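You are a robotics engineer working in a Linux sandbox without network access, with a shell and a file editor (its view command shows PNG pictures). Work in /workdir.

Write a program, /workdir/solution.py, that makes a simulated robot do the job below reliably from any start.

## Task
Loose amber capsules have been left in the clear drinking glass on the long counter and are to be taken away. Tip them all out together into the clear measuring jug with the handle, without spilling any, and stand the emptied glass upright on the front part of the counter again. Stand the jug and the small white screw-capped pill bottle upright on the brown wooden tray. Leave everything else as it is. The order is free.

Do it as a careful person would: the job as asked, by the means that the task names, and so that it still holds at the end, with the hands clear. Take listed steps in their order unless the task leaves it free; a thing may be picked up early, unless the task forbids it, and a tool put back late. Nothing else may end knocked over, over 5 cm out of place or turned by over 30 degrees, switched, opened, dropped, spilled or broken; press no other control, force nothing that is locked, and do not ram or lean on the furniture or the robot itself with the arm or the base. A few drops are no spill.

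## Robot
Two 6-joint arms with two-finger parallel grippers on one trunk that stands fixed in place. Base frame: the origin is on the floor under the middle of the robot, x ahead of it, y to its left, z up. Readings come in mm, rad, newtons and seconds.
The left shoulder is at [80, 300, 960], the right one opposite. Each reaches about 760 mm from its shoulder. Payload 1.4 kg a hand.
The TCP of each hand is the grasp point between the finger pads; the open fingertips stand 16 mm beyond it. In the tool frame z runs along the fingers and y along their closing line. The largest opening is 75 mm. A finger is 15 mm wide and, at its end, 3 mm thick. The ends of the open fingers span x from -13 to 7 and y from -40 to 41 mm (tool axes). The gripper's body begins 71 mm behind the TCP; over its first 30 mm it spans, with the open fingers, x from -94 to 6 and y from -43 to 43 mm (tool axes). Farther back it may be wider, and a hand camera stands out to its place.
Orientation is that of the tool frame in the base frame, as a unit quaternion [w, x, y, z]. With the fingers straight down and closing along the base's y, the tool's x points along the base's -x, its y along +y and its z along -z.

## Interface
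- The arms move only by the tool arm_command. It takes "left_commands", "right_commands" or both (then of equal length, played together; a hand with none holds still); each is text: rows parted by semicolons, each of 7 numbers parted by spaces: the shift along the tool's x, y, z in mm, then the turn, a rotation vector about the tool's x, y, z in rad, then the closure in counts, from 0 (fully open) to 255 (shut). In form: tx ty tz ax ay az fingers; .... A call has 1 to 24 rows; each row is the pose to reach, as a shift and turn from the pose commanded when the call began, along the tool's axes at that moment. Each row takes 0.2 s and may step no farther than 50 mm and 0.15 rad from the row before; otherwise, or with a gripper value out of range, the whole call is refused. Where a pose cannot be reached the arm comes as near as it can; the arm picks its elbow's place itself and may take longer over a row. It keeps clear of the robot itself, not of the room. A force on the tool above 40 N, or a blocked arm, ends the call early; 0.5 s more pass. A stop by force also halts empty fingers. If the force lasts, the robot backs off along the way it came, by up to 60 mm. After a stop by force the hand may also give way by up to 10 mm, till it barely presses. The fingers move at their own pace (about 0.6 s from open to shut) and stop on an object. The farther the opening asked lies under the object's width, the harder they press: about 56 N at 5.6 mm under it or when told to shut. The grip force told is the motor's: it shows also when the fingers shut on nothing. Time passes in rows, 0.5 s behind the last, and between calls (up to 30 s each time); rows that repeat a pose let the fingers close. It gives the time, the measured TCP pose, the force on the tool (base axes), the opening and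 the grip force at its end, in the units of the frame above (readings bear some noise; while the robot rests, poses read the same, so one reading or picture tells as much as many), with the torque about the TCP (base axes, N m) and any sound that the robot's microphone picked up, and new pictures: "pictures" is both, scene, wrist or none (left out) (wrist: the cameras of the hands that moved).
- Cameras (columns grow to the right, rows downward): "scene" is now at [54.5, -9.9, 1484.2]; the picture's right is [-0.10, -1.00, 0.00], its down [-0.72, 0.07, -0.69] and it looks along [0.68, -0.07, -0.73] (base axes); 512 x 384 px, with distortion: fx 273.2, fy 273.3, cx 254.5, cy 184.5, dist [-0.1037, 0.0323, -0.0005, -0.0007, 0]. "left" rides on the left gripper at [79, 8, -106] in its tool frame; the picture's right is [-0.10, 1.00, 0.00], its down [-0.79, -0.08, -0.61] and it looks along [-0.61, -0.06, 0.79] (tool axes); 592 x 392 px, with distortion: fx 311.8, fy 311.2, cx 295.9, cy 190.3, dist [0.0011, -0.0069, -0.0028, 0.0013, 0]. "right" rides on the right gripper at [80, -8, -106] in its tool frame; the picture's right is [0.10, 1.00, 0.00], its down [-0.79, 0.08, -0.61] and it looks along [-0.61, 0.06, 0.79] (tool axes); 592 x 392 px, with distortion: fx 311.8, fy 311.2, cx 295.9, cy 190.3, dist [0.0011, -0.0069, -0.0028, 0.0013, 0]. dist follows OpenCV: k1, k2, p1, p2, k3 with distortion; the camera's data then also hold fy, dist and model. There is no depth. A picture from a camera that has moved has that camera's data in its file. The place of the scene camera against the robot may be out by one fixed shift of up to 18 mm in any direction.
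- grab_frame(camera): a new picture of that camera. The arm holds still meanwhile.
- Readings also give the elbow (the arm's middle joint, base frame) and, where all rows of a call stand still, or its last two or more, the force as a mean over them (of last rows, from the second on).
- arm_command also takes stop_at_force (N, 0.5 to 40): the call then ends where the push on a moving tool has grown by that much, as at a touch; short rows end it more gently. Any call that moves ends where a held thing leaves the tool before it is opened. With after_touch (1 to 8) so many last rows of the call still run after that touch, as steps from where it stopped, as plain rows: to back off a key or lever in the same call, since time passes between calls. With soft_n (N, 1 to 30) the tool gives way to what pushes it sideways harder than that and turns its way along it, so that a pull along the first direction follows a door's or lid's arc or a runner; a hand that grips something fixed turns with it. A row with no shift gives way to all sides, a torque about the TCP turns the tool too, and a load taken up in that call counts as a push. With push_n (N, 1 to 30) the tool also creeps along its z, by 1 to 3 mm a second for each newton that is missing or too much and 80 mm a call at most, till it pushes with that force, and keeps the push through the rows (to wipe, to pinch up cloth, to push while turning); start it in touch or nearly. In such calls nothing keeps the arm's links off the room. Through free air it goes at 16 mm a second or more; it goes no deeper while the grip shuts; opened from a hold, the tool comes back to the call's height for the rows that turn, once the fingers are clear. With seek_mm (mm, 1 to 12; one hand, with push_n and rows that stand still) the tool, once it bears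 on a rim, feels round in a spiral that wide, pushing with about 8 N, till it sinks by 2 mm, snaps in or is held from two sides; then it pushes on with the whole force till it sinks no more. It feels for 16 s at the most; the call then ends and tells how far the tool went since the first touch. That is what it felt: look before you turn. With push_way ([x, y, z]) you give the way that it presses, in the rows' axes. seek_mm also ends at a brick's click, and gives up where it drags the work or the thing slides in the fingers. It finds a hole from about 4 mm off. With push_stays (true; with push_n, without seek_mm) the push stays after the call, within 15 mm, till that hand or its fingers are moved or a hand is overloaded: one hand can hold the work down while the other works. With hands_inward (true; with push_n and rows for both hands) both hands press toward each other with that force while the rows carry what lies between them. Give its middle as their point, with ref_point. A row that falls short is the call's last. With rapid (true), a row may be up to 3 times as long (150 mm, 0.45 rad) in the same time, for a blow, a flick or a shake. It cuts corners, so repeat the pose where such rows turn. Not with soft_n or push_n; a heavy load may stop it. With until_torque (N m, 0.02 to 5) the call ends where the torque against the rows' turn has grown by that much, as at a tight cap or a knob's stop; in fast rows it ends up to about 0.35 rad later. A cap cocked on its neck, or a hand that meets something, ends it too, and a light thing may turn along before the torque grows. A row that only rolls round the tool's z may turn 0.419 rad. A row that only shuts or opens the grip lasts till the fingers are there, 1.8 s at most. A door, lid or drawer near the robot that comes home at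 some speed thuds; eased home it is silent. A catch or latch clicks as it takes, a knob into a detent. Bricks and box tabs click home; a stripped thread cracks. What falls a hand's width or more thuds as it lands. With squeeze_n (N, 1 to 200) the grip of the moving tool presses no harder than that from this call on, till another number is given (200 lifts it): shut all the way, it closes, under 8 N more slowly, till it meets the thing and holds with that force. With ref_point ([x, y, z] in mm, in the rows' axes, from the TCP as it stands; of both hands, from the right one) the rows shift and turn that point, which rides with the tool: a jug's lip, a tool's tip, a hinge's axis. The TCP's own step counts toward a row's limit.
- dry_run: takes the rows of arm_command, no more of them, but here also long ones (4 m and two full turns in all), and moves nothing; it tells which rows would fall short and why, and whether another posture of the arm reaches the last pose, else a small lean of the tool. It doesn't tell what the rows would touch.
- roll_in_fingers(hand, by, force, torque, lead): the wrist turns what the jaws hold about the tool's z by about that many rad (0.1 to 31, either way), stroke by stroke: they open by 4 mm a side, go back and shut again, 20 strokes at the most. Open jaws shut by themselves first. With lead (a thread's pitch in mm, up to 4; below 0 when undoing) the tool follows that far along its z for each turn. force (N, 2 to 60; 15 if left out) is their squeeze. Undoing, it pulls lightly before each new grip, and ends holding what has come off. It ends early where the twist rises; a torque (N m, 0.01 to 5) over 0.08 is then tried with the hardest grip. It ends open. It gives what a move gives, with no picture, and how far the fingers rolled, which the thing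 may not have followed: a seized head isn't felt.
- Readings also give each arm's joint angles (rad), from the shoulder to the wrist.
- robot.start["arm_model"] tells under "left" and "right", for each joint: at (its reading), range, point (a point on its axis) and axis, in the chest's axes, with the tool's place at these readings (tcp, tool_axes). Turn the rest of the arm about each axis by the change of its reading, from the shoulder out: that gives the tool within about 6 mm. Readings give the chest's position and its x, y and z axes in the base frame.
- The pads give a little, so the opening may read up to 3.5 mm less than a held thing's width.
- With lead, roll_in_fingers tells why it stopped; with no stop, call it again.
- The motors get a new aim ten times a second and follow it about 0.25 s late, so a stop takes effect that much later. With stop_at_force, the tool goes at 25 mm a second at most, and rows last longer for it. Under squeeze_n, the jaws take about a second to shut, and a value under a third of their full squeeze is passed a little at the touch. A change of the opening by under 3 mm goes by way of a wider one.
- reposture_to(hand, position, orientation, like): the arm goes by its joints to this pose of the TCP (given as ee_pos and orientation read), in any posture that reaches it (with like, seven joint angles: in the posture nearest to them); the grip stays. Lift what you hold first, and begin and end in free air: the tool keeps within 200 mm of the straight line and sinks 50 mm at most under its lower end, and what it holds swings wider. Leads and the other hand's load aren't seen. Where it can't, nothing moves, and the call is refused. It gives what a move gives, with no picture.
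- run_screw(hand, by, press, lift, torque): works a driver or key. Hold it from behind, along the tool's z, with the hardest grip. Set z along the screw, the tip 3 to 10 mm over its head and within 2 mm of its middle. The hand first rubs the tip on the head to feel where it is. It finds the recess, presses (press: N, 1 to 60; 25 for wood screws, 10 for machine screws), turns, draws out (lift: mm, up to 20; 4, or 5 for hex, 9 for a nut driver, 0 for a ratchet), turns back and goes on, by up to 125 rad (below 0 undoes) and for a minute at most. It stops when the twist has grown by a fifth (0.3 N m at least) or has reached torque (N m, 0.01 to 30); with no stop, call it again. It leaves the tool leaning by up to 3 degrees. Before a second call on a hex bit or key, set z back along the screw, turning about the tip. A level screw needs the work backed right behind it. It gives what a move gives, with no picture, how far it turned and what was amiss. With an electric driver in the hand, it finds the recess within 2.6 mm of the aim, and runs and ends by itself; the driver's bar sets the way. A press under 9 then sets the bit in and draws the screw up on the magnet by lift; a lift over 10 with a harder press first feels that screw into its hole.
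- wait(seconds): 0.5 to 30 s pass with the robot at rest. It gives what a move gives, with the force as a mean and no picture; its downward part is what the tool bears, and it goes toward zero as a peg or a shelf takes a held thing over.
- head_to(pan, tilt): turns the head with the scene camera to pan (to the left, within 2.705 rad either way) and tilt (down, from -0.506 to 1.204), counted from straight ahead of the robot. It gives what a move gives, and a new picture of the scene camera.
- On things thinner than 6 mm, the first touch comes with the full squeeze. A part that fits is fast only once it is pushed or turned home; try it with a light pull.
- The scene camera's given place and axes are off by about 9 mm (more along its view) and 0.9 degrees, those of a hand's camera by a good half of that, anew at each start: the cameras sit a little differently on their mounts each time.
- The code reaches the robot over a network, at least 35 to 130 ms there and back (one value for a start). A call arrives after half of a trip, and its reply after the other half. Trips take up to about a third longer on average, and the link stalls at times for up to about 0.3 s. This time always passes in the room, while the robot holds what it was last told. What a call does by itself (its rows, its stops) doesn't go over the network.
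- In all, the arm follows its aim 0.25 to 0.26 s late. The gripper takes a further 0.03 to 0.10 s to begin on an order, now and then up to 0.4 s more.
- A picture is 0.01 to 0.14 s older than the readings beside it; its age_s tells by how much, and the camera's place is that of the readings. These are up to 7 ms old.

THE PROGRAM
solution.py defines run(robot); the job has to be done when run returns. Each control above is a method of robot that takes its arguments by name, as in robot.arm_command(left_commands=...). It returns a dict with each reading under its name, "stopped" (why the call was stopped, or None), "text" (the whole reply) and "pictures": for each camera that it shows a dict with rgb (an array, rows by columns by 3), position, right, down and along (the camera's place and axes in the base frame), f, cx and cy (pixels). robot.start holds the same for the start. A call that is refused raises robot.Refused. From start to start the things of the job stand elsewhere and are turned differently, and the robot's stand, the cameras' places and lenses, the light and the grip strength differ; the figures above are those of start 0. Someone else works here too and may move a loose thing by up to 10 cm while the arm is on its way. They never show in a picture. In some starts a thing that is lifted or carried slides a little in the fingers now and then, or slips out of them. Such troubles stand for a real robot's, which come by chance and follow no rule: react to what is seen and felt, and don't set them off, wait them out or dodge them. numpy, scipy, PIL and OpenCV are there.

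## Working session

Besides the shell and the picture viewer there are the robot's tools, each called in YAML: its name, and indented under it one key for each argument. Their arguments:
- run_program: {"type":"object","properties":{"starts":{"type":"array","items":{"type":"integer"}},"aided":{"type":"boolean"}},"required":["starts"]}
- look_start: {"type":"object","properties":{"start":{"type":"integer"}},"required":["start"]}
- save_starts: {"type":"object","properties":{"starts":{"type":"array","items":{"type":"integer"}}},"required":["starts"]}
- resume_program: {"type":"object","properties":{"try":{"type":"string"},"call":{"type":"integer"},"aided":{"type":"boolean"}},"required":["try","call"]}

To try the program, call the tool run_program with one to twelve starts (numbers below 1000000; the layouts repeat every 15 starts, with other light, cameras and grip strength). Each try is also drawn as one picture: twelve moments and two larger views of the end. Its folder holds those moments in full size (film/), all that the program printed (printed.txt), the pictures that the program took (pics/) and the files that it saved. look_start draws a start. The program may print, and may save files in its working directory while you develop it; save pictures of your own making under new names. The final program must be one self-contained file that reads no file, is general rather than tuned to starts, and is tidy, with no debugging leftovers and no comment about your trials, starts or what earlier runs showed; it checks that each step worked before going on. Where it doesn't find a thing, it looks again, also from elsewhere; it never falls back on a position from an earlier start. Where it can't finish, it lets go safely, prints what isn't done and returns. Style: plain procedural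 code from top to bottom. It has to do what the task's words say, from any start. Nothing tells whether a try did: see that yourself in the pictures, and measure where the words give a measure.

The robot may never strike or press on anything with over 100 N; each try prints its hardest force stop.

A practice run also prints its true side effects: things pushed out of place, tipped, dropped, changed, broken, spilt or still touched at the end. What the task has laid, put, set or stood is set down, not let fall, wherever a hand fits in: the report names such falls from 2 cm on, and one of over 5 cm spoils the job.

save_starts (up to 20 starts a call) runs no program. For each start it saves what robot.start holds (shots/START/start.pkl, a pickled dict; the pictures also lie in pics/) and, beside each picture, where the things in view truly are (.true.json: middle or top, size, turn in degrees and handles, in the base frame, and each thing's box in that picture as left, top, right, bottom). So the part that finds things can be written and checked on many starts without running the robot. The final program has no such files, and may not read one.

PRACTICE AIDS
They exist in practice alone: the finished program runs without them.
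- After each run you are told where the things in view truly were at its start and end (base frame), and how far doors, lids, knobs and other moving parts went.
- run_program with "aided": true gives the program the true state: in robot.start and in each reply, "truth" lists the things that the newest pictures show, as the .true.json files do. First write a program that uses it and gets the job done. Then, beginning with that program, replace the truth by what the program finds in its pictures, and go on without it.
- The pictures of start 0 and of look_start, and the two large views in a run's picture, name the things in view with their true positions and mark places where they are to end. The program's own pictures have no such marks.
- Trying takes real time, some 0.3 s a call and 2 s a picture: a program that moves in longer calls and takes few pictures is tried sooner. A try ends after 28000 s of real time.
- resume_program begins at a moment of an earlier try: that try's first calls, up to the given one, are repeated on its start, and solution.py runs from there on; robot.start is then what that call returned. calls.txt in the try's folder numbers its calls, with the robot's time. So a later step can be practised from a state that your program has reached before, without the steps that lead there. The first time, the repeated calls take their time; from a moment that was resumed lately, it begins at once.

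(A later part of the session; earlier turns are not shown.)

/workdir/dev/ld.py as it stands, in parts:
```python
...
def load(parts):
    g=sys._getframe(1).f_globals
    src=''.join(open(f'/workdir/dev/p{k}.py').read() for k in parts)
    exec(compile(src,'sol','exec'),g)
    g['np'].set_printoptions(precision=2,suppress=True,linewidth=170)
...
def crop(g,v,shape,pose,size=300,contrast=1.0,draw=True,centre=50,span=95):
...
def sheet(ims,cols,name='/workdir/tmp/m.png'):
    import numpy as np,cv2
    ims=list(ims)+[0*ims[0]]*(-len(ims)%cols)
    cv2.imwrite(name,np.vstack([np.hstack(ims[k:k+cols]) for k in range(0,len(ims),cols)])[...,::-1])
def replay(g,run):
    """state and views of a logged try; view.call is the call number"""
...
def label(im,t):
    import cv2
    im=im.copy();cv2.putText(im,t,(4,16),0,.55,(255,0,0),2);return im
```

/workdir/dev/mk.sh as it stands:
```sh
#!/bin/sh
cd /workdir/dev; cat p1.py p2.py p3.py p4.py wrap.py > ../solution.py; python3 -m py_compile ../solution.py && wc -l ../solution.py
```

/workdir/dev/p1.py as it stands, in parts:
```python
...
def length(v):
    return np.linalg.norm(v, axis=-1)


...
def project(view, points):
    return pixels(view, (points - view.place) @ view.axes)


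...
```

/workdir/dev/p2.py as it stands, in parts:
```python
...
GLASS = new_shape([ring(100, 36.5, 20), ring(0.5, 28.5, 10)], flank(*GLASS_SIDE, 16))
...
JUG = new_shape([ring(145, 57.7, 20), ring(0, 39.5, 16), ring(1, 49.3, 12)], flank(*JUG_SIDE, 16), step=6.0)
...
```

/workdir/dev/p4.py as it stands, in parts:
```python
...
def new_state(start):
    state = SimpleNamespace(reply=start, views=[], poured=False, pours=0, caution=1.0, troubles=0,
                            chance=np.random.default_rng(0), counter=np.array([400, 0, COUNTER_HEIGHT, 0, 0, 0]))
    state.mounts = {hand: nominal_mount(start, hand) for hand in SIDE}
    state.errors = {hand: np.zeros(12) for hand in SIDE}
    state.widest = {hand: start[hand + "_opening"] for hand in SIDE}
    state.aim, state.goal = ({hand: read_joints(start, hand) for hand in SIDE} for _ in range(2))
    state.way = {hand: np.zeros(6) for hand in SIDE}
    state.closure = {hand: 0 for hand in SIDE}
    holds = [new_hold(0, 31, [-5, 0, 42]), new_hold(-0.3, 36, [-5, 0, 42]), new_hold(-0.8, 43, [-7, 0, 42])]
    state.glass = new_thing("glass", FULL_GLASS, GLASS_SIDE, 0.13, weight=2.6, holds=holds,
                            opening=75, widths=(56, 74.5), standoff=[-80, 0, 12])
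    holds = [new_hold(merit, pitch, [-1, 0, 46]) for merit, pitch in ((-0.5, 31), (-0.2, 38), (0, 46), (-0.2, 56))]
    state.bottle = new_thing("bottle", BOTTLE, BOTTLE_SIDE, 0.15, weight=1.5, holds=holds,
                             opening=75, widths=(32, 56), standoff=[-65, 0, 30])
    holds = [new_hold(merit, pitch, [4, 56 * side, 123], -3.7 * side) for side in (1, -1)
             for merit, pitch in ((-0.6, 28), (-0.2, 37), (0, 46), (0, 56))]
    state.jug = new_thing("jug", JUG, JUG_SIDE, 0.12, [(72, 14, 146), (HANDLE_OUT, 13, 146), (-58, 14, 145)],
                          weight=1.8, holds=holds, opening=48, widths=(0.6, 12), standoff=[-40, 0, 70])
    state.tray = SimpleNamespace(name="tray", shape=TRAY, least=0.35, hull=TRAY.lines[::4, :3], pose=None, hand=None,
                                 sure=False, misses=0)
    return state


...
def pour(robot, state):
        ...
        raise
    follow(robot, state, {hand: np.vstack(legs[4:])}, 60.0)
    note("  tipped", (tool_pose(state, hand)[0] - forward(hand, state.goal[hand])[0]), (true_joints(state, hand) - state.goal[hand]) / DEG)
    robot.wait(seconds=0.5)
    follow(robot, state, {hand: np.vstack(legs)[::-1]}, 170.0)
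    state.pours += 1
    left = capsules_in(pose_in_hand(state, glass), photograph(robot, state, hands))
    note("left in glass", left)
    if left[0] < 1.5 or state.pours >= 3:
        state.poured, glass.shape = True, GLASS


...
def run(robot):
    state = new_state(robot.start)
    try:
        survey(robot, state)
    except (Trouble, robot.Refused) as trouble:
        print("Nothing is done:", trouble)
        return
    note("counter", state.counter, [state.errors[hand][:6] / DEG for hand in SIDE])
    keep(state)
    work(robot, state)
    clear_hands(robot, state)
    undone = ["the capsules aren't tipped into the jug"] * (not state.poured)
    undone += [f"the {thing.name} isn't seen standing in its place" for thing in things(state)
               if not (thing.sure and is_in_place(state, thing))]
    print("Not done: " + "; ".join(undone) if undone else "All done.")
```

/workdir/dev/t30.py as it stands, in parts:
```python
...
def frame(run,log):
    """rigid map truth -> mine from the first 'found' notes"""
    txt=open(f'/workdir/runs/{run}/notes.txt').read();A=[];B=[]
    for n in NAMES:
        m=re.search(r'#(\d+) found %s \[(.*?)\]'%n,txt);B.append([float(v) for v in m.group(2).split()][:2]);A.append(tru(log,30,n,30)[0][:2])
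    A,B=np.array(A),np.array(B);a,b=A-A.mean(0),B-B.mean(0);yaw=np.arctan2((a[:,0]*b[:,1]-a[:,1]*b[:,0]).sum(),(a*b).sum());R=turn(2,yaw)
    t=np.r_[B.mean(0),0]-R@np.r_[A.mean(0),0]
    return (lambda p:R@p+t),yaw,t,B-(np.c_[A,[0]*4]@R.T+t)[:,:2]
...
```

View /workdir/runs/009_start4/film.png

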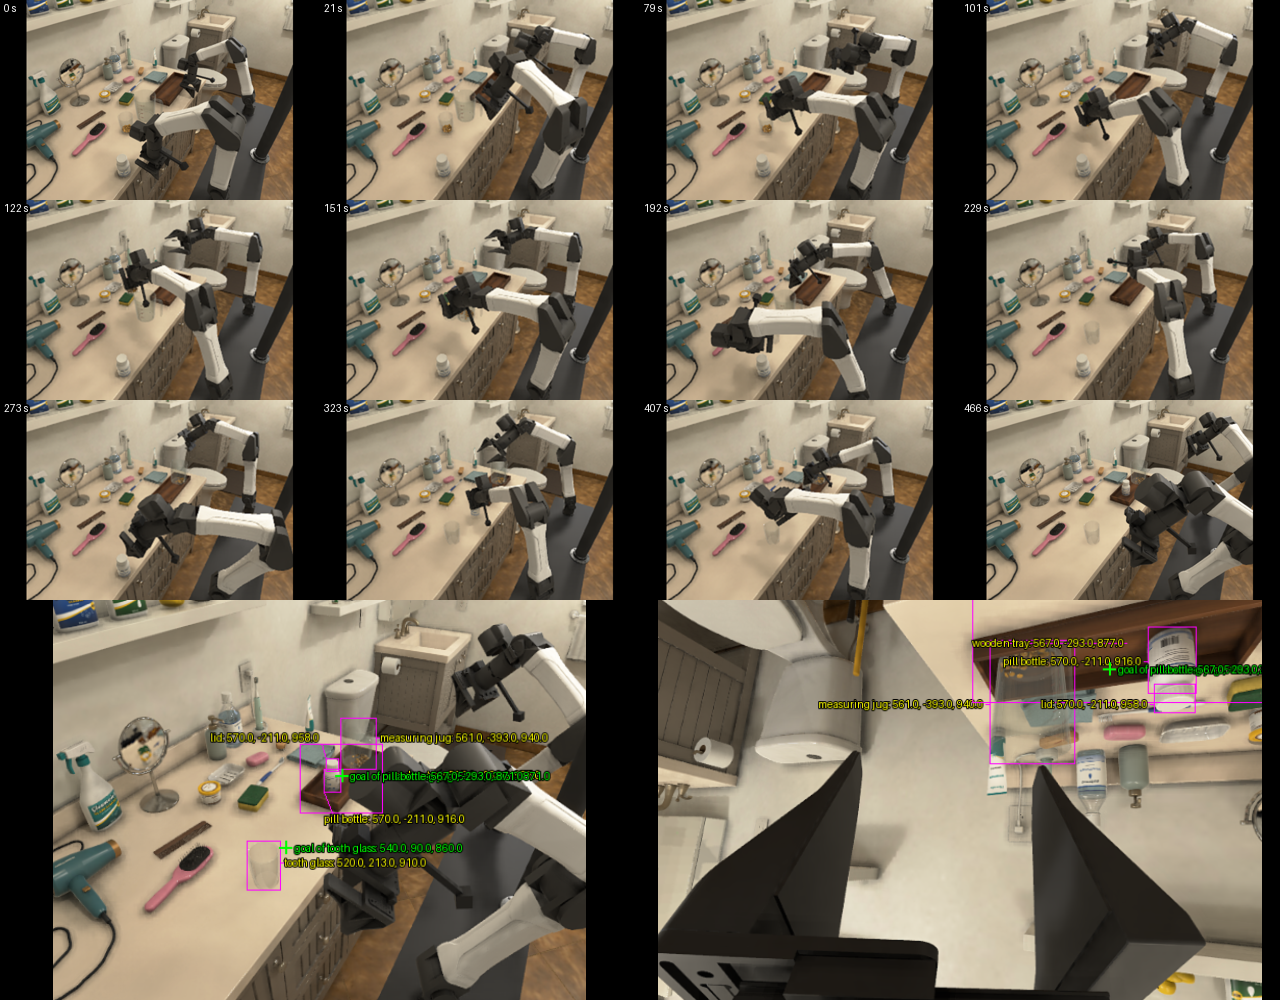

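```bash
cd /workdir; for r in runs/009_*; do echo $r; cat $r/printed.txt | tail -3; grep -E "left in glass|tipped|down |TROUBLE|STOP" $r/notes.txt | cut -c1-150; done; cat dev/t26.py; cat dev/t25.py; cat dev/ld.py
```

```text
runs/009_start10
All done.
real 876 s, cpu 116 s
#61   tipped [1.3 2.  4.4] [ 0.2 -0.1 -0.4 -0.4  0.2  0.4]
#66 left in glass [0.00 1.49]
#82   down [582.9 212.4 855.2] [ 5.6 -0.5 -1.8] [0.90 0.20 -0.60]
#116   down [ 636.5 -190.6  864.5] [2.5 0.7 4.3] [-8.20 -2.30 -3.40]
#159   down [ 489.5 -201.7  862. ] [ 2.2 -2.6  1.4] [-0.10 -0.10 -1.70]
runs/009_start11
All done.
real 920 s, cpu 129 s
#56   tipped [-0.7 -0.8  1.5] [-0.1 -0.   0.  -0.3 -0.5 -0.1]
#61 left in glass [0.00 1.81]
#79   down [435.7 212.7 859.6] [  2.4  -1.2 -14.7] [0.60 -0.10 -2.20]
#115   down [ 489.9 -316.   868.6] [ 1.1 -0.7 -2.6] [-2.10 -0.20 -2.30]
#160   down [ 443.3 -133.5  866.4] [ 3.4 -4.8  4.9] [-0.20 0.10 -1.50]
runs/009_start12
All done.
real 1085 s, cpu 139 s
#56   tipped [-0.3 -0.6  2.7] [-0.1 -0.1 -0.2 -0.3 -0.1 -0.3]
#61 left in glass [0.00 1.49]
#79   down [499.  171.4 859.6] [ 3.8 -1.2  2.3] [1.40 0.20 -0.80]
#124   down [ 518.2 -457.3  866.1] [-1.7  1.2  0.2] [-6.10 0.90 -1.30]
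#166   down [501.1  11.4 859.6] [ 4.  -4.4  2.2] [-2.70 0.40 -2.40]
#202   down [ 521.9 -299.7  866.1] [5.3 1.1 5.1] [1.20 -1.30 -1.00]
runs/009_start14
All done.
real 1085 s, cpu 138 s
#56   down [511.6 250.  860.7] [ 3.4  0.2 -4.4] [-2.50 0.10 -1.80]
#92   tipped [0.8 1.  3.1] [ 0.1  0.5 -1.3  0.5  0.3 -0.3]
#97 left in glass [0.00 1.20]
#114   down [481.6 250.  860.7] [ 3.  -0.8 -4.7] [3.20 -0.60 -2.10]
#149   down [ 502.9 -334.4  869. ] [3.1 0.3 1.7] [-0.60 -0.30 -2.60]
#196   down [ 475.7 -170.9  869.1] [ 1.7 -2.7  0.9] [-3.90 3.80 -2.30]
runs/009_start2
All done.
real 950 s, cpu 125 s
#68   tipped [-1.  -1.5  3.3] [-0.2 -0.1 -0.2 -0.4 -0.2 -0.2]
#73 left in glass [0.00 1.46]
#91   down [538.8 208.4 856.1] [ 3.  -0.9 -2.4] [1.70 0.10 -2.20]
#126   down [ 573.8 -346.1  864.3] [ 2.1 -0.6  1.5] [-1.40 0.60 -2.40]
#170   down [ 585.8 -113.3  864.2] [ 3.6 -2.6 -1.6] [-0.10 0.40 -1.70]
runs/009_start4
All done.
real 1057 s, cpu 133 s
#57   tipped [0.2 1.7 5.2] [ 0.1 -0.4  0.1 -1.   0.2  0.4]
#62 left in glass [0.00 1.66]
#79   down [528.3 208.9 858.4] [ 3.6 -0.9 -1.2] [3.60 0.10 -3.90]
#117   down [ 569.3 -402.9  865.6] [0.6 0.6 3.7] [-2.60 1.50 -2.00]
#159   down [526.2   8.9 858.4] [ 4.9 -4.3  4.2] [-3.70 0.60 -1.00]
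#203   down [ 574.1 -216.6  864.9] [3.6 1.5 0.5] [-0.10 0.20 -0.40]
runs/009_start5
All done.
real 958 s, cpu 121 s
#65   tipped [-0.  -0.8  0.5] [-0.1 -0.1  0.4 -1.1 -0.2 -0.3]
#70 left in glass [0.00 1.78]
#88   down [534.1 248.  858.5] [ 4.3 -1.  -2.9] [-1.50 0.80 -2.60]
#123   down [ 462.  -414.3  866.8] [ 3.2 -1.8  1.6] [0.00 -0.20 -1.80]
#168   down [ 491.  -213.6  868.5] [ 1.4 -3.  -8.9] [-2.30 0.80 -0.10]
runs/009_start6
All done.
real 1026 s, cpu 125 s
#61   tipped [-0.  -0.9  2.6] [-0.1  0.1 -0.5 -0.1 -0.3 -0.2]
#66 left in glass [0.00 1.62]
#84   down [540.2 169.1 860.3] [ 4.2 -1.3 -4.3] [0.40 -0.50 -1.90]
#124   down [ 552.9 -423.2  864.6] [-1.4  0.6  2.5] [-3.70 1.10 -2.70]
#165   down [509.1   9.3 860.3] [ 3.4 -2.5 -1.9] [-1.10 -0.60 -0.90]
#200   down [ 527.9 -263.2  866.2] [4.9 1.1 0.9] [2.00 0.00 -2.10]
from ld import *
load('1234')
# truth timeline and hold errors
NAMES={'glass':'tooth glass','jug':'measuring jug','bottle':'pill bottle','tray':'wooden tray'}
def truth_at(log,k,name,back=2):
    for j in range(k-1,max(k-1-back,-1),-1):
        for t in log[j][2].get('truth') or []:
            if t.get('name')==name: return t
if __name__=='__main__':
  st,log,T=pickle.load(open(f'/workdir/runs/{sys.argv[1]}/log.pkl','rb'))
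  print([x for x in log[4][2]['truth'] if 'jug' in x['name']])
  for n in NAMES:
    last=None
    for k in range(1,len(log)+1):
        t=truth_at(log,k,NAMES[n],1)
        if t:
            v=np.r_[t.get('centre',t.get('middle')),t['size'],t['yaw']]
            if last is None or np.abs(v-last).max()>2: print(n,k,v.round().astype(int),end='; ')
            last=v
    print()
from ld import *
load('1234')
S,V,log=replay(globals(),sys.argv[1])
print([(v.call,v.hand[0]) for v in V])
want=[int(a) for a in sys.argv[2].split(',')]
sheet([label(v.rgb[::-1,::-1],f'{v.call} {v.hand}') for v in V if v.call in want],2)
import pickle,time,sys,glob
def load(parts):
    g=sys._getframe(1).f_globals
    src=''.join(open(f'/workdir/dev/p{k}.py').read() for k in parts)
    exec(compile(src,'sol','exec'),g)
    g['np'].set_printoptions(precision=2,suppress=True,linewidth=170)
def heat(m,x0,y0,step,k):
    import numpy as np,cv2
    im=cv2.applyColorMap((np.clip(m/m.max(),0,1)*255).astype(np.uint8)[::-1],cv2.COLORMAP_INFERNO)
    im=cv2.resize(im,None,fx=k*step,fy=k*step,interpolation=cv2.INTER_LINEAR);H,W=im.shape[:2]
    for x in range(-200,400,10):
        u=int((x-x0+step/2)*k)
        if 0<=u<W: im[::4,u]=200;cv2.putText(im,str(x),(u+1,H-3),0,.35,(255,255,255))
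    for y in range(-200,400,10):
        v=H-1-int((y-y0+step/2)*k)
        if 0<=v<H: im[v,::4]=200;cv2.putText(im,str(y),(0,v),0,.35,(255,255,255))
    cv2.putText(im,'%.2f'%m.max(),(W-40,12),0,.4,(0,255,0));return im
def row(ims):
    import numpy as np
    H=max(i.shape[0] for i in ims);return np.hstack([np.pad(i,((H-i.shape[0],0),(0,4),(0,0))) for i in ims])
def crop(g,v,shape,pose,size=300,contrast=1.0,draw=True,centre=50,span=95):
    import numpy as np,cv2
    c=pose[:3]+g['pose_axes'](pose)[:,2]*centre;uv=g['project'](v,c);loc=(c-v.place)@v.axes;h=span*v.focal[0]/max(loc[2],30);k=size/2/h
    M=np.array([[k,0,size/2-k*uv[0]],[0,k,size/2-k*uv[1]]])
    im=cv2.warpAffine(v.rgb,M,(size,size),flags=cv2.INTER_CUBIC).astype(np.float32)
    if contrast!=1: m=np.median(im.reshape(-1,3),0);im=(im-m)*contrast+150
    im=np.clip(im,0,255).astype(np.uint8)
    if draw:
        P,T,ok=g['outline'](shape,v,pose[None,:3],g['pose_axes'](pose[None]))
        for p in g['pixels'](v,P[0][ok[0]]): cv2.circle(im,tuple(np.clip((p@M[:,:2].T+M[:,2])*8,-1e6,1e6).astype(int)),7,(255,0,0),-1,cv2.LINE_AA,3)
    return im[::-1,::-1].copy()
def sheet(ims,cols,name='/workdir/tmp/m.png'):
    import numpy as np,cv2
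    ims=list(ims)+[0*ims[0]]*(-len(ims)%cols)
    cv2.imwrite(name,np.vstack([np.hstack(ims[k:k+cols]) for k in range(0,len(ims),cols)])[...,::-1])
def replay(g,run):
    """state and views of a logged try; view.call is the call number"""
    import numpy as np
    st,log,T=pickle.load(open(f'/workdir/runs/{run}/log.pkl','rb'))
    S=g['new_state'](st);V=[];r=st
    if T: S.errors=T['errors'];S.counter=T['counter']
    for k,(n,kw,x) in enumerate(log):
        if 'time_s' in x and 'left_opening' in x: r={a:b for a,b in x.items() if a!='pictures'}
        for h in ('left','right'):
            if h in x.get('pictures',{}):
                v=g['new_view'](h,x['pictures'][h],r);v.call=k+1;v.place,v.axes=g['camera_pose'](S,h,r);V.append(v)
    return S,V,log
def label(im,t):
    import cv2
    im=im.copy();cv2.putText(im,t,(4,16),0,.55,(255,0,0),2);return im
```

```bash
cd /workdir/dev; cat > t41.py <<'EOF'
from ld import *
load('1234')
import re
ims=[]
for run in sys.argv[1:]:
    S,V,log=replay(globals(),run)
    notes=open(f'/workdir/runs/{run}/notes.txt').read()
    def last(name):
        m=re.findall(r'#(\d+) found %s \[([^\]]*)\]'%name,notes)[-1]
        return int(m[0]),np.array(m[1].split(),float)
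    for name,shape,span,c in (('glass',GLASS,65,45),('jug',JUG,100,60)):
        k,p=last(name);pose=np.r_[p,0,0,0]
        vs=[v for v in V if v.call<=k][-4:]
        def q(v):
            loc=(p-v.place)@v.axes;uv=project(v,p)
            return (loc[2]>50)*(20<uv[0]<570)*(20<uv[1]<370)/length(loc)
        v=max(vs,key=q)
        ims.append(label(crop(globals(),v,shape,pose,size=200,draw=False,centre=c,span=span),run[4:]))
sheet(ims,6)
EOF
python3 t41.py $(cd ../runs; ls -d 009_*)
```

```text
(no output)
```

View /workdir/tmp/m.png

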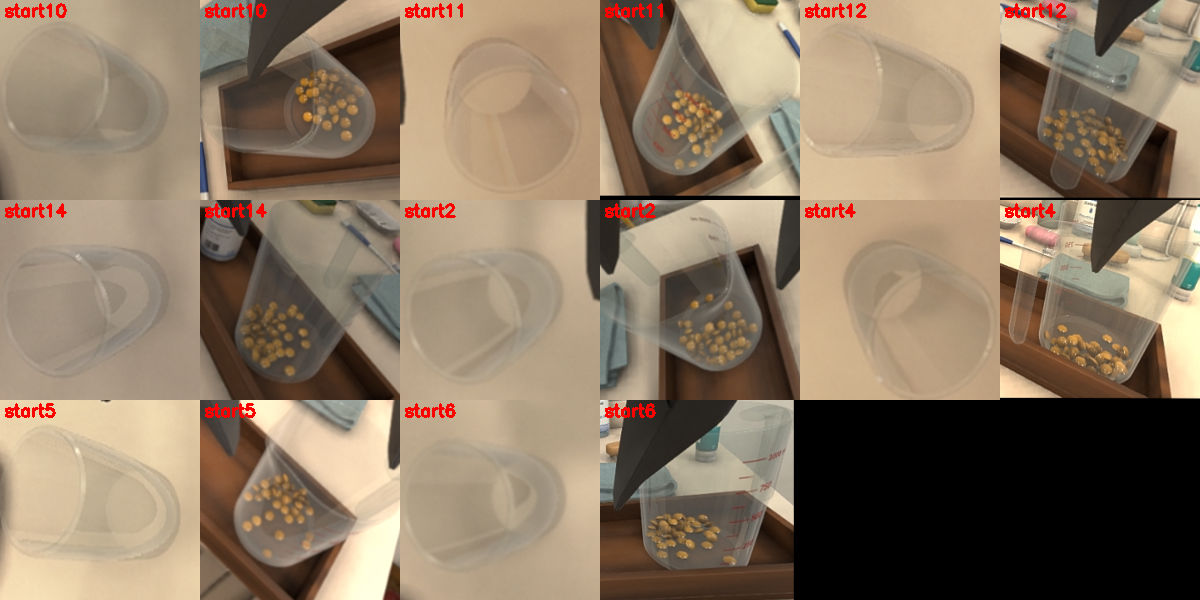

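```bash
cd /workdir/dev; cat ed.py; python3 - <<'EOF'
from ed import *
import re
s=open('p4.py').read()
s=s.replace("poured=False, pours=0,","poured=False, emptied=False, pours=0,")
s=s.replace("""    if left[0] < 1.5 or state.pours >= 3:
        state.poured""","""    state.emptied = left[0] < 1.5
    if state.emptied or state.pours >= 3:
        state.poured""")
s=s.replace("""["the capsules aren't tipped into the jug"] * (not state.poured)""","""["the capsules aren't all tipped into the jug"] * (not state.emptied)""")
open('p4.py','w').write(s)
EOF
./mk.sh
```

```text
def sub(f,*pairs):
    s=open(f).read()
    for a,b in zip(pairs[::2],pairs[1::2]):
        assert s.count(a)==1,(f,a,s.count(a))
        s=s.replace(a,b)
    open(f,'w').write(s)
def between(f,a,b,new):
    s=open(f).read();assert s.count(a)==1,(a,s.count(a));i=s.index(a);j=s.index(b,i) if b else len(s);open(f,'w').write(s[:i]+new+s[j:])
1552 ../solution.py
```

run_program:
  starts: [103,104,105,106,107,108,109,110,111,112,113,114]
  aided: true

```text
start 103: the program ran to its end; ended at 416 s after 188 calls; force stops 0; side effects: none; picture: runs/010_start103/film.png
truly, at the start (base frame, mm): tooth glass middle [563.0, 240.0, 910.0], turned 102.0 degrees; measuring jug middle [521.0, 77.0, 932.0], turned 112.0 degrees; counter front top [540.0, 140.0, 860.0], turned -90.0 degrees; wooden tray middle [483.0, -282.0, 877.0], turned -100.0 degrees; pill bottle middle [557.0, 404.0, 908.0], turned -12.0 degrees; lid middle [557.0, 404.0, 950.0], turned -12.0 degrees; hairbrush middle [711.0, 370.0, 880.0], turned -85.0 degrees; counter top drawer middle [650.0, 140.0, 698.0], slid to 0.0 (shut 0.0, open 430.0); comb middle [815.0, 260.0, 862.0], turned -98.0 degrees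; right counter door middle [440.0, -265.0, 477.0], turned to 0.0 degrees (shut 0.0, open 100.0); face cloth middle [740.0, -317.0, 871.0]
truly, at the end (base frame, mm): tooth glass middle [551.0, 242.0, 910.0], turned 102.0 degrees; measuring jug middle [484.0, -375.0, 940.0], turned 29.0 degrees; counter front top [540.0, 140.0, 860.0], turned -90.0 degrees; wooden tray middle [483.0, -282.0, 877.0], turned -100.0 degrees; pill bottle middle [500.0, -181.0, 916.0], turned -72.0 degrees; lid middle [500.0, -181.0, 958.0], turned -72.0 degrees
truly, parts that move: counter top drawer slides from 0 (shut) to 430 (open) mm: 0 at the start, 0 to 0 on the way, 0 at the end; right counter door turns from 0 (shut) to 100 (open) degrees: 0 at the start, 0 to 0 on the way, 0 at the end; hair dryer switch slides from 0 (shut) to 14 (open) mm: -0 at the start, -0 to -0 on the way, -0 at the end
All done.
real 1262 s, cpu 137 s

start 104: the program ran to its end; ended at 386 s after 175 calls; force stops 0; side effects: none; picture: runs/010_start104/film.png
truly, at the start (base frame, mm): tooth glass middle [560.0, 249.0, 910.0], turned -114.0 degrees; measuring jug middle [594.0, 51.0, 932.0], turned 99.0 degrees; wooden tray middle [495.0, -277.0, 877.0], turned -80.0 degrees; pill bottle middle [464.0, 419.0, 908.0], turned -99.0 degrees; lid middle [464.0, 419.0, 950.0], turned -99.0 degrees; hairbrush middle [711.0, 370.0, 880.0], turned -85.0 degrees; counter top drawer middle [650.0, 140.0, 698.0], slid to 0.0 (shut 0.0, open 430.0); comb middle [815.0, 260.0, 862.0], turned -98.0 degrees; right counter door middle [440.0, -265.0, 477.0], turned to 0.0 degrees (shut 0.0, open 100.0); face cloth middle [740.0, -317.0, 871.0]; sponge middle [750.0, 20.0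, 876.0]
truly, at the end (base frame, mm): tooth glass middle [490.0, 246.0, 910.0], turned -115.0 degrees; measuring jug middle [517.0, -308.0, 940.0], turned 44.0 degrees; wooden tray middle [495.0, -277.0, 877.0], turned -80.0 degrees; pill bottle middle [482.0, -172.0, 916.0], turned -165.0 degrees; lid middle [482.0, -172.0, 958.0], turned -165.0 degrees
truly, parts that move: counter top drawer slides from 0 (shut) to 430 (open) mm: 0 at the start, 0 to 0 on the way, 0 at the end; right counter door turns from 0 (shut) to 100 (open) degrees: 0 at the start, 0 to 0 on the way, 0 at the end; hair dryer switch slides from 0 (shut) to 14 (open) mm: -0 at the start, -0 to -0 on the way, -0 at the end; counter middle drawer slides from 0 (shut) to 430 (open) mm: 0 at the start, 0 to 0 on the way, 0 at the end; make-up mirror glass turns from -60 (shut) to 60 (open) degrees: -0 at the start, -0 to -0 on the way, -0 at the end; left counter door turns from 0 (shut) to 100 (open) degrees: 0 at the start, 0 to 0 on the way, 0 at the end
All done.
real 1162 s, cpu 122 s

start 105: the program ran to its end; ended at 386 s after 177 calls; force stops 0; side effects: none; picture: runs/010_start105/film.png
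truly, at the start (base frame, mm): tooth glass middle [540.0, 190.0, 910.0], turned -90.0 degrees; measuring jug middle [557.0, 21.0, 932.0], turned -107.0 degrees; counter front top [540.0, 90.0, 860.0], turned -90.0 degrees; wooden tray middle [503.0, -324.0, 877.0], turned -80.0 degrees; pill bottle middle [452.0, 252.0, 908.0], turned -124.0 degrees; lid middle [452.0, 252.0, 950.0], turned -124.0 degrees; hairbrush middle [711.0, 320.0, 880.0], turned -85.0 degrees; right counter door middle [440.0, -315.0, 477.0], turned to 0.0 degrees (shut 0.0, open 100.0); face cloth middle [740.0, -367.0, 871.0]; counter top drawer middle [650.0, 90.0, 698.0], slid to 0.0 (shut 0.0, open 430.0)
truly, at the end (base frame, mm): tooth glass middle [522.0, 407.0, 910.0], turned -113.0 degrees; measuring jug middle [509.0, -419.0, 940.0], turned 177.0 degrees; counter front top [540.0, 90.0, 860.0], turned -90.0 degrees; wooden tray middle [503.0, -324.0, 877.0], turned -80.0 degrees; pill bottle middle [482.0, -193.0, 916.0], turned -167.0 degrees; lid middle [482.0, -193.0, 958.0], turned -167.0 degrees
truly, parts that move: right counter door turns from 0 (shut) to 100 (open) degrees: 0 at the start, 0 to 0 on the way, 0 at the end; counter top drawer slides from 0 (shut) to 430 (open) mm: 0 at the start, 0 to 0 on the way, 0 at the end; hair dryer switch slides from 0 (shut) to 14 (open) mm: -0 at the start, -0 to -0 on the way, -0 at the end; counter middle drawer slides from 0 (shut) to 430 (open) mm: 0 at the start, 0 to 0 on the way, 0 at the end; left counter door turns from 0 (shut) to 100 (open) degrees: 0 at the start, 0 to 0 on the way, 0 at the end
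All done.
real 1218 s, cpu 130 s

start 106: the program ran to its end; ended at 415 s after 180 calls; force stops 0; side effects: none; picture: runs/010_start106/film.png
truly, at the start (base frame, mm): tooth glass middle [487.0, 202.0, 910.0], turned -168.0 degrees; measuring jug middle [482.0, 78.0, 932.0], turned -177.0 degrees; wooden tray middle [459.0, -234.0, 877.0], turned 84.0 degrees; pill bottle middle [561.0, 463.0, 908.0], turned 177.0 degrees; lid middle [561.0, 463.0, 950.0], turned 177.0 degrees; hairbrush middle [661.0, 370.0, 880.0], turned -85.0 degrees; counter top drawer middle [600.0, 140.0, 698.0], slid to 0.0 (shut 0.0, open 430.0); face cloth middle [690.0, -317.0, 871.0]; right counter door middle [390.0, -265.0, 477.0], turned to 0.0 degrees (shut 0.0, open 100.0)
truly, at the end (base frame, mm): tooth glass middle [472.0, 280.0, 910.0], turned -148.0 degrees; measuring jug middle [443.0, -315.0, 940.0], turned -175.0 degrees; counter front top [490.0, 140.0, 860.0], turned -90.0 degrees; wooden tray middle [459.0, -234.0, 877.0], turned 84.0 degrees; pill bottle middle [469.0, -185.0, 916.0], turned 108.0 degrees; lid middle [469.0, -185.0, 958.0], turned 108.0 degrees
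truly, parts that move: counter top drawer slides from 0 (shut) to 430 (open) mm: 0 at the start, 0 to 0 on the way, 0 at the end; right counter door turns from 0 (shut) to 100 (open) degrees: 0 at the start, 0 to 0 on the way, 0 at the end; hair dryer switch slides from 0 (shut) to 14 (open) mm: -0 at the start, -0 to -0 on the way, -0 at the end; make-up mirror glass turns from -60 (shut) to 60 (open) degrees: -0 at the start, -0 to -0 on the way, -0 at the end
All done.
real 1202 s, cpu 123 s

start 107: the program ran to its end; ended at 570 s after 268 calls; force stops 0; side effects: none; picture: runs/010_start107/film.png
truly, at the start (base frame, mm): tooth glass middle [591.0, 209.0, 910.0], turned -105.0 degrees; measuring jug middle [618.0, 65.0, 932.0], turned -18.0 degrees; counter front top [590.0, 90.0, 860.0], turned -90.0 degrees; wooden tray middle [588.0, -234.0, 877.0], turned -91.0 degrees; pill bottle middle [621.0, 325.0, 908.0], turned 65.0 degrees; lid middle [621.0, 325.0, 950.0], turned 65.0 degrees; hairbrush middle [761.0, 320.0, 880.0], turned -85.0 degrees; face cloth middle [790.0, -367.0, 871.0]; counter top drawer middle [700.0, 90.0, 698.0], slid to 0.0 (shut 0.0, open 430.0); right counter door middle [490.0, -315.0, 477.0], turned to 0.0 degrees (shut 0.0, open 100.0)
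truly, at the end (base frame, mm): tooth glass middle [603.0, 179.0, 910.0], turned -109.0 degrees; measuring jug middle [606.0, -141.0, 940.0], turned -28.0 degrees; counter front top [590.0, 90.0, 860.0], turned -90.0 degrees; wooden tray middle [588.0, -234.0, 877.0], turned -91.0 degrees; pill bottle middle [593.0, -339.0, 916.0], turned -5.0 degrees; lid middle [593.0, -339.0, 958.0], turned -5.0 degrees
truly, parts that move: counter top drawer slides from 0 (shut) to 430 (open) mm: 0 at the start, 0 to 0 on the way, 0 at the end; right counter door turns from 0 (shut) to 100 (open) degrees: 0 at the start, 0 to 0 on the way, 0 at the end; make-up mirror glass turns from -60 (shut) to 60 (open) degrees: -0 at the start, -0 to -0 on the way, -0 at the end; hair dryer switch slides from 0 (shut) to 14 (open) mm: -0 at the start, -0 to -0 on the way, -0 at the end; counter middle drawer slides from 0 (shut) to 430 (open) mm: 0 at the start, 0 to 0 on the way, 0 at the end
All done.
real 1438 s, cpu 160 s

start 108: the program ran to its end; ended at 488 s after 219 calls; force stops 0; side effects: none; picture: runs/010_start108/film.png
truly, at the start (base frame, mm): tooth glass middle [592.0, 204.0, 910.0], turned -149.0 degrees; measuring jug middle [535.0, 34.0, 932.0], turned -167.0 degrees; counter front top [590.0, 140.0, 860.0], turned -90.0 degrees; wooden tray middle [589.0, -255.0, 877.0], turned -87.0 degrees; pill bottle middle [620.0, 440.0, 908.0], turned -30.0 degrees; lid middle [620.0, 440.0, 950.0], turned -30.0 degrees; hairbrush middle [761.0, 370.0, 880.0], turned -85.0 degrees; face cloth middle [790.0, -317.0, 871.0]; counter top drawer middle [700.0, 140.0, 698.0], slid to 0.0 (shut 0.0, open 430.0); right counter door middle [490.0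, -265.0, 477.0], turned to 0.0 degrees (shut 0.0, open 100.0)
truly, at the end (base frame, mm): tooth glass middle [573.0, 221.0, 910.0], turned -147.0 degrees; measuring jug middle [573.0, -157.0, 940.0], turned 178.0 degrees; counter front top [590.0, 140.0, 860.0], turned -90.0 degrees; wooden tray middle [589.0, -255.0, 877.0], turned -87.0 degrees; pill bottle middle [602.0, -363.0, 916.0], turned -114.0 degrees; lid middle [602.0, -363.0, 958.0], turned -114.0 degrees
truly, parts that move: counter top drawer slides from 0 (shut) to 430 (open) mm: 0 at the start, 0 to 0 on the way, 0 at the end; right counter door turns from 0 (shut) to 100 (open) degrees: 0 at the start, 0 to 0 on the way, 0 at the end; hair dryer switch slides from 0 (shut) to 14 (open) mm: -0 at the start, -0 to -0 on the way, -0 at the end
All done.
real 1351 s, cpu 145 s

start 109: the program ran to its end; ended at 481 s after 213 calls; force stops 0; side effects: none; picture: runs/010_start109/film.png
truly, at the start (base frame, mm): tooth glass middle [589.0, 173.0, 910.0], turned -149.0 degrees; measuring jug middle [552.0, 29.0, 932.0], turned -171.0 degrees; counter front top [540.0, 90.0, 860.0], turned -90.0 degrees; wooden tray middle [567.0, -293.0, 877.0], turned 92.0 degrees; pill bottle middle [446.0, 377.0, 908.0], turned -138.0 degrees; lid middle [446.0, 377.0, 950.0], turned -138.0 degrees; face cloth middle [740.0, -367.0, 871.0]; right counter door middle [440.0, -315.0, 477.0], turned to 0.0 degrees (shut 0.0, open 100.0); hairbrush middle [711.0, 320.0, 880.0], turned -85.0 degrees; toothbrush middle [805.0, -195.0, 868.0], turned -84.0 degrees; sponge middle [750.0, -30.0, 876.0]; counter top drawer middle [650.0, 90.0, 698.0], slid to 0.0 (shut 0.0, open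 430.0)
truly, at the end (base frame, mm): tooth glass middle [522.0, 212.0, 910.0], turned -147.0 degrees; measuring jug middle [563.0, -393.0, 940.0], turned 149.0 degrees; counter front top [540.0, 90.0, 860.0], turned -90.0 degrees; wooden tray middle [567.0, -293.0, 877.0], turned 92.0 degrees; pill bottle middle [568.0, -211.0, 916.0], turned 157.0 degrees; lid middle [568.0, -211.0, 958.0], turned 157.0 degrees
truly, parts that move: right counter door turns from 0 (shut) to 100 (open) degrees: 0 at the start, 0 to 0 on the way, 0 at the end; counter top drawer slides from 0 (shut) to 430 (open) mm: 0 at the start, 0 to 0 on the way, 0 at the end; hair dryer switch slides from 0 (shut) to 14 (open) mm: -0 at the start, -0 to -0 on the way, -0 at the end; counter middle drawer slides from 0 (shut) to 430 (open) mm: 0 at the start, 0 to 0 on the way, 0 at the end; make-up mirror glass turns from -60 (shut) to 60 (open) degrees: -0 at the start, -0 to -0 on the way, -0 at the end; left counter door turns from 0 (shut) to 100 (open) degrees: 0 at the start, 0 to 0 on the way, 0 at the end
All done.
real 1318 s, cpu 132 s

start 110: the program ran to its end; ended at 414 s after 178 calls; force stops 0; side effects: none; picture: runs/010_start110/film.png
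truly, at the start (base frame, mm): tooth glass middle [544.0, 208.0, 910.0], turned -145.0 degrees; measuring jug middle [554.0, 49.0, 932.0], turned -5.0 degrees; counter front top [540.0, 90.0, 860.0], turned -90.0 degrees; wooden tray middle [470.0, -305.0, 877.0], turned 85.0 degrees; pill bottle middle [546.0, 409.0, 908.0], turned -61.0 degrees; lid middle [546.0, 409.0, 950.0], turned -61.0 degrees; hairbrush middle [711.0, 320.0, 880.0], turned -85.0 degrees; counter top drawer middle [650.0, 90.0, 698.0], slid to 0.0 (shut 0.0, open 430.0); right counter door middle [440.0, -315.0, 477.0], turned to 0.0 degrees (shut 0.0, open 100.0); comb middle [815.0, 210.0, 862.0], turned -98.0 degrees; face cloth middle [740.0, -367.0, 871.0]
truly, at the end (base frame, mm): tooth glass middle [521.0, 257.0, 910.0], turned -141.0 degrees; measuring jug middle [474.0, -425.0, 940.0], turned -67.0 degrees; counter front top [540.0, 90.0, 860.0], turned -90.0 degrees; wooden tray middle [470.0, -305.0, 877.0], turned 85.0 degrees; pill bottle middle [473.0, -197.0, 916.0], turned -131.0 degrees; lid middle [473.0, -197.0, 958.0], turned -131.0 degrees
truly, parts that move: counter top drawer slides from 0 (shut) to 430 (open) mm: 0 at the start, 0 to 0 on the way, 0 at the end; right counter door turns from 0 (shut) to 100 (open) degrees: 0 at the start, 0 to 0 on the way, 0 at the end; hair dryer switch slides from 0 (shut) to 14 (open) mm: -0 at the start, -0 to -0 on the way, -0 at the end; counter middle drawer slides from 0 (shut) to 430 (open) mm: 0 at the start, 0 to 0 on the way, 0 at the end; make-up mirror glass turns from -60 (shut) to 60 (open) degrees: -0 at the start, -0 to -0 on the way, -0 at the end; left counter door turns from 0 (shut) to 100 (open)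 degrees: 0 at the start, 0 to 0 on the way, 0 at the end
All done.
real 1198 s, cpu 119 s

start 111: the program ran to its end; ended at 577 s after 264 calls; force stops 0; side effects: none; picture: runs/010_start111/film.png
truly, at the start (base frame, mm): tooth glass middle [560.0, 193.0, 910.0], turned 105.0 degrees; measuring jug middle [531.0, 0.0, 932.0], turned -34.0 degrees; counter front top [540.0, 90.0, 860.0], turned -90.0 degrees; wooden tray middle [550.0, -337.0, 877.0], turned 99.0 degrees; pill bottle middle [547.0, 338.0, 908.0], turned -82.0 degrees; lid middle [547.0, 338.0, 950.0], turned -82.0 degrees; hairbrush middle [711.0, 320.0, 880.0], turned -85.0 degrees; face cloth middle [740.0, -367.0, 871.0]; counter top drawer middle [650.0, 90.0, 698.0], slid to 0.0 (shut 0.0, open 430.0); right counter door middle [440.0, -315.0, 477.0], turned to 0.0 degrees (shut 0.0, open 100.0); toothbrush middle [805.0, -195.0, 868.0], turned -84.0 degrees; comb middle [815.0, 210.0, 862.0], turned -98.0 degrees; sponge middle [750.0, -30.0, 876.0]
truly, at the end (base frame, mm): tooth glass middle [519.0, 176.0, 910.0], turned 102.0 degrees; measuring jug middle [570.0, -430.0, 940.0], turned -70.0 degrees; counter front top [540.0, 90.0, 860.0], turned -90.0 degrees; wooden tray middle [550.0, -337.0, 877.0], turned 99.0 degrees; pill bottle middle [538.0, -233.0, 916.0], turned -146.0 degrees; lid middle [538.0, -233.0, 958.0], turned -146.0 degrees
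truly, parts that move: counter top drawer slides from 0 (shut) to 430 (open) mm: 0 at the start, 0 to 0 on the way, 0 at the end; right counter door turns from 0 (shut) to 100 (open) degrees: 0 at the start, 0 to 0 on the way, 0 at the end; hair dryer switch slides from 0 (shut) to 14 (open) mm: -0 at the start, -0 to -0 on the way, -0 at the end; counter middle drawer slides from 0 (shut) to 430 (open) mm: 0 at the start, 0 to 0 on the way, 0 at the end; make-up mirror glass turns from -60 (shut) to 60 (open) degrees: -0 at the start, -0 to -0 on the way, -0 at the end
Trying again: the spot for the bottle is no longer free
All done.
real 1500 s, cpu 162 s

start 112: the program ran to its end; ended at 470 s after 230 calls; force stops 0; side effects: none; picture: runs/010_start112/film.png
truly, at the start (base frame, mm): tooth glass middle [487.0, 139.0, 910.0], turned -3.0 degrees; measuring jug middle [506.0, 11.0, 932.0], turned 171.0 degrees; counter front top [490.0, 90.0, 860.0], turned -90.0 degrees; wooden tray middle [470.0, -305.0, 877.0], turned -74.0 degrees; pill bottle middle [431.0, 411.0, 908.0], turned 3.0 degrees; lid middle [431.0, 411.0, 950.0], turned 3.0 degrees; hairbrush middle [661.0, 320.0, 880.0], turned -85.0 degrees; counter top drawer middle [600.0, 90.0, 698.0], slid to 0.0 (shut 0.0, open 430.0); comb middle [765.0, 210.0, 862.0], turned -98.0 degrees; face cloth middle [690.0, -367.0, 871.0]; right counter door middle [390.0, -315.0, 477.0], turned to 0.0 degrees (shut 0.0, open 100.0); hair dryer switch middle [789.0, 486.0, 907.0], slid to -0.0 (shut 0.0, open 14.0); sponge middle [700.0, -30.0, 876.0]
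truly, at the end (base frame, mm): tooth glass middle [439.0, 177.0, 910.0], turned 0.0 degrees; measuring jug middle [471.0, -342.0, 940.0], turned 152.0 degrees; counter front top [490.0, 90.0, 860.0], turned -90.0 degrees; wooden tray middle [470.0, -305.0, 877.0], turned -74.0 degrees; pill bottle middle [437.0, -180.0, 916.0], turned -65.0 degrees; lid middle [437.0, -180.0, 958.0], turned -65.0 degrees
truly, parts that move: counter top drawer slides from 0 (shut) to 430 (open) mm: 0 at the start, 0 to 0 on the way, 0 at the end; right counter door turns from 0 (shut) to 100 (open) degrees: 0 at the start, 0 to 0 on the way, 0 at the end; hair dryer switch slides from 0 (shut) to 14 (open) mm: -0 at the start, -0 to -0 on the way, -0 at the end; counter middle drawer slides from 0 (shut) to 430 (open) mm: 0 at the start, 0 to 0 on the way, 0 at the end; left counter door turns from 0 (shut) to 100 (open) degrees: 0 at the start, 0 to 0 on the way, 0 at the end
Trying again: the jug came down on the tray's rim
Trying again: the jug came down on the tray's rim
Trying again: the jug came down on the tray's rim
Trying again: the jug came down on the tray's rim
Trying again: the jug came down on the tray's rim
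All done.
real 1384 s, cpu 146 s

start 113: the program ran to its end; ended at 214 s after 92 calls; force stops 0; side effects: none; picture: runs/010_start113/film.png
truly, at the start (base frame, mm): tooth glass middle [511.0, 233.0, 910.0], turned 161.0 degrees; measuring jug middle [495.0, 88.0, 932.0], turned -172.0 degrees; counter front top [540.0, 140.0, 860.0], turned -90.0 degrees; wooden tray middle [492.0, -265.0, 877.0], turned -85.0 degrees; pill bottle middle [538.0, 467.0, 908.0], turned -13.0 degrees; lid middle [538.0, 467.0, 950.0], turned -13.0 degrees; hairbrush middle [711.0, 370.0, 880.0], turned -85.0 degrees; counter top drawer middle [650.0, 140.0, 698.0], slid to 0.0 (shut 0.0, open 430.0); right counter door middle [440.0, -265.0, 477.0], turned to 0.0 degrees (shut 0.0, open 100.0); face cloth middle [740.0, -317.0, 871.0]
truly, at the end (base frame, mm): tooth glass middle [513.0, 294.0, 910.0], turned 177.0 degrees; measuring jug middle [495.0, 88.0, 932.0], turned -172.0 degrees; counter front top [540.0, 140.0, 860.0], turned -90.0 degrees; wooden tray middle [492.0, -265.0, 877.0], turned -85.0 degrees; pill bottle middle [538.0, 467.0, 908.0], turned -13.0 degrees; lid middle [538.0, 467.0, 950.0], turned -13.0 degrees
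truly, parts that move: counter top drawer slides from 0 (shut) to 430 (open) mm: 0 at the start, 0 to 0 on the way, 0 at the end; right counter door turns from 0 (shut) to 100 (open) degrees: 0 at the start, 0 to 0 on the way, 0 at the end; make-up mirror glass turns from -60 (shut) to 60 (open) degrees: -0 at the start, -0 to -0 on the way, -0 at the end; hair dryer switch slides from 0 (shut) to 14 (open) mm: -0 at the start, -0 to -0 on the way, -0 at the end
Trying again: the way for tipping the glass has changed
Trying again: the spot for the glass is no longer free
Trying again: there is no room within reach for the glass
Trying again: there is no room within reach for the glass
Trying again: there is no room within reach for the glass
Trying again: there is no room within reach for the glass
Trying again: there is no room within reach for the glass
Trying again: there is no room within reach for the glass
Trying again: there is no room within reach for the glass
Trying again: there is no room within reach for the glass
Trying again: there is no room within reach for the glass
Trying again: there is no room within reach for the glass
Trying again: there is no room within reach for the glass
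Trying again: there is no room within reach for the glass
Trying again: there is no room within reach for the glass
Trying again: there is no room within reach for the glass
Trying again: there is no room within reach for the glass
Trying again: there is no room within reach for the glass
Not done: the glass isn't seen standing in its place; the jug isn't seen standing in its place; the bottle isn't seen standing in its place
real 911 s, cpu 100 s

start 114: the program ran to its end; ended at 553 s after 240 calls; force stops 0; side effects: fish oil tipped; fish oil was dropped, not set down; picture: runs/010_start114/film.png
truly, at the start (base frame, mm): tooth glass middle [507.0, 245.0, 910.0], turned -171.0 degrees; measuring jug middle [497.0, 90.0, 932.0], turned -101.0 degrees; counter front top [490.0, 140.0, 860.0], turned -90.0 degrees; wooden tray middle [460.0, -307.0, 877.0], turned -68.0 degrees; pill bottle middle [539.0, 404.0, 908.0], turned 41.0 degrees; lid middle [539.0, 404.0, 950.0], turned 41.0 degrees; hairbrush middle [661.0, 370.0, 880.0], turned -85.0 degrees; counter top drawer middle [600.0, 140.0, 698.0], slid to 0.0 (shut 0.0, open 430.0); face cloth middle [690.0, -317.0, 871.0]; right counter door middle [390.0, -265.0, 477.0], turned to 0.0 degrees (shut 0.0, open 100.0)
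truly, at the end (base frame, mm): tooth glass middle [439.0, 283.0, 910.0], turned -166.0 degrees; measuring jug middle [481.0, -399.0, 940.0], turned -155.0 degrees; counter front top [490.0, 140.0, 860.0], turned -90.0 degrees; wooden tray middle [460.0, -307.0, 877.0], turned -68.0 degrees; pill bottle middle [590.0, 422.0, 886.0], turned -155.0 degrees; lid middle [572.0, 460.0, 886.0], turned -155.0 degrees
truly, parts that move: counter top drawer slides from 0 (shut) to 430 (open) mm: 0 at the start, 0 to 0 on the way, 0 at the end; right counter door turns from 0 (shut) to 100 (open) degrees: 0 at the start, 0 to 0 on the way, 0 at the end; hair dryer switch slides from 0 (shut) to 14 (open) mm: -0 at the start, -0 to -0 on the way, -0 at the end; soap pump slides from 0 (shut) to 16 (open) mm: -0 at the start, -0 to -0 on the way, -0 at the end; glass cleaner spray trigger turns from 0 (shut) to 20 (open) degrees: -0 at the start, -0 to -0 on the way, -0 at the end; make-up mirror glass turns from -60 (shut) to 60 (open) degrees: -0 at the start, -0 to -0 on the way, -0 at the end
Trying again: stopped in row 9 (left hand): the held thing left the tool; the commanded pose is now the measured one
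Trying again: the bottle isn't seen where it was
Trying again: the bottle isn't seen where it was
Trying again: the bottle isn't seen where it was
Trying again: the bottle isn't seen where it was
Trying again: the bottle isn't in the fingers, which are 0.0 mm apart
Trying again: the bottle isn't seen where it was
Not done: the bottle isn't seen standing in its place
real 1406 s, cpu 168 s
```

```bash
cd /workdir; sed -n '14,60p' runs/010_start113/notes.txt | cut -c1-190; cd dev; python3 t26.py 010_start113 | tail -4
```

```text
#30 found glass [514.7 227.7 864.2] 0.00
#30 pick glass left -9.03 [ -9.   11.   39.7 -19.7   0.   -0. ] -2.37
#33    bottle [-3.1 -3.6 -0.7] 0.36 1.00
#33    glass [-1.4 -5.5  0.9] 0.52 1.00
#36    jug [-2.1  4.3  1.4] 0.22 0.73
#36    bottle [-0.2 -2.1 -0.4] 0.33 1.00
#36    glass [ 0.2  1.5 -3.8] 0.39 2.00
#36   final [514.3 228.6 861.4] [-0.5  0.9 -2.8]
#39   miss [ 1.   0.  -0.1]
#40   miss [-0.2  0.4 -0.8]
#41   width 69.30 53.70
#42   width 69.30 lift miss [-0.8 -0.2 -2.5]
#44 hold glass [ 2.4 -0.  -1. ] [-0.  -0.6] 0.94 0.38 0.40
#53 hold glass [ 8.8 -0.  -2.2] [0.6 0.6] 1.13 0.31 0.36
#53    jug [ 0.1 -6.3 -3.2] 0.30 0.99
#53 TROUBLE the way for tipping the glass has changed
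#57 hold glass [10.6 -0.  -1.7] [0.4 1.1] 1.07 0.27 0.33
#57    jug [ 1.1 -1.3  0.6] 0.28 1.05
#57 pour [511.3  81.5 860.1] [ -33.4    6.7    2.2   20.5    0.5   -0.3  -20.1   13.9   -3.7   35.2  -37.6  -53.1   -8.3   30.4  -11.6   36.5  -70.1 -100.9]
#61    jug [1.6 2.7 3. ] 0.28 1.44
#63   tipped [-0.7 -0.2  0.7] [-0.   0.2 -0.5  0.9 -0.2  0.6]
#68 left in glass [0.00 1.23]
#68 put glass left [521.4 288.2 864.7] -1.47 [ -1.5   8.6  43.5 -22.5  -0.    0. ] -1.57
#76 hold glass [-8.4  0.   6.9] [0.1 2.1] 0.96 0.06 0.16
#76   align [-0.9  3.4 -0.5] 0.20 0.56
#76      other [ 7.6 -6.9  2.8] 0.17 0.40
#76    jug [0.8 3.3 0.7] 0.16 0.42
#76    bottle [0.1 0.9 0.9] 0.26 1.33
#76 TROUBLE the spot for the glass is no longer free
#76 TROUBLE there is no room within reach for the glass
#76 TROUBLE there is no room within reach for the glass
#76 TROUBLE there is no room within reach for the glass
#76 TROUBLE there is no room within reach for the glass
#76 TROUBLE there is no room within reach for the glass
#76 TROUBLE there is no room within reach for the glass
#76 TROUBLE there is no room within reach for the glass
#76 TROUBLE there is no room within reach for the glass
#76 TROUBLE there is no room within reach for the glass
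#76 TROUBLE there is no room within reach for the glass
#76 TROUBLE there is no room within reach for the glass
#76 TROUBLE there is no room within reach for the glass
#76 TROUBLE there is no room within reach for the glass
#76 TROUBLE there is no room within reach for the glass
#76 TROUBLE there is no room within reach for the glass
#76 TROUBLE there is no room within reach for the glass
#77     lag [1.5 1.  2.5] 47.50 [0.30 0.40 -0.30]
#78     lag [2.5 0.2 2.1] 40.09 [-0.40 1.20 0.00]
glass 1 [511 233 910  76  74 100 161]; glass 42 [511 232 953  76  74 100 161]; glass 47 [ 514  232 1043   76   74  100  161]; glass 48 [ 477  164 1096   76   74  100  151]; glass 49 [ 435   81 1137   76   74  100  139]; glass 50 [ 482   30 1092   76   74  100  137]; glass 54 [ 541  146 1092   76   74  100  156]; glass 58 [ 479   28 1095   76   74  100  140]; glass 59 [ 451   26 1075   76   74  100  143]; glass 62 [ 473   41 1061   76   74  100  134]; glass 63 [ 498   65 1079   76   74  100  115]; glass 65 [ 453   28 1079   76   74  100  144]; glass 66 [ 482   26 1103   76   74  100  146]; glass 69 [ 397   81 1103   76   74  100  146]; glass 70 [ 391  146 1074   76   74  100  152]; glass 71 [ 453  219 1020   76   74  100  164]; glass 72 [512 294 965  76  74 100 177]; glass 77 [514 295 962  76  74 100 177]; glass 78 [514 295 954  76  74 100 177]; glass 79 [514 295 948  76  74 100 177]; glass 80 [514 295 943  76  74 100 177]; glass 81 [514 295 934  76  74 100 177]; glass 82 [513 295 928  76  74 100 177]; glass 83 [513 295 920  76  74 100 177]; glass 84 [513 295 914  76  74 100 177]; glass 85 [516 295 911  76  74 100 177]; glass 86 [519 295 911  76  74 100 177]; glass 87 [515 295 912  76  74 100 177]; 
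jug 1 [ 495   88  932  173  120  145 -172]; 
bottle 1 [538 467 908  52  52  96 -13]; 
tray 1 [ 492 -265  877  360  136   34  -85]; 
```

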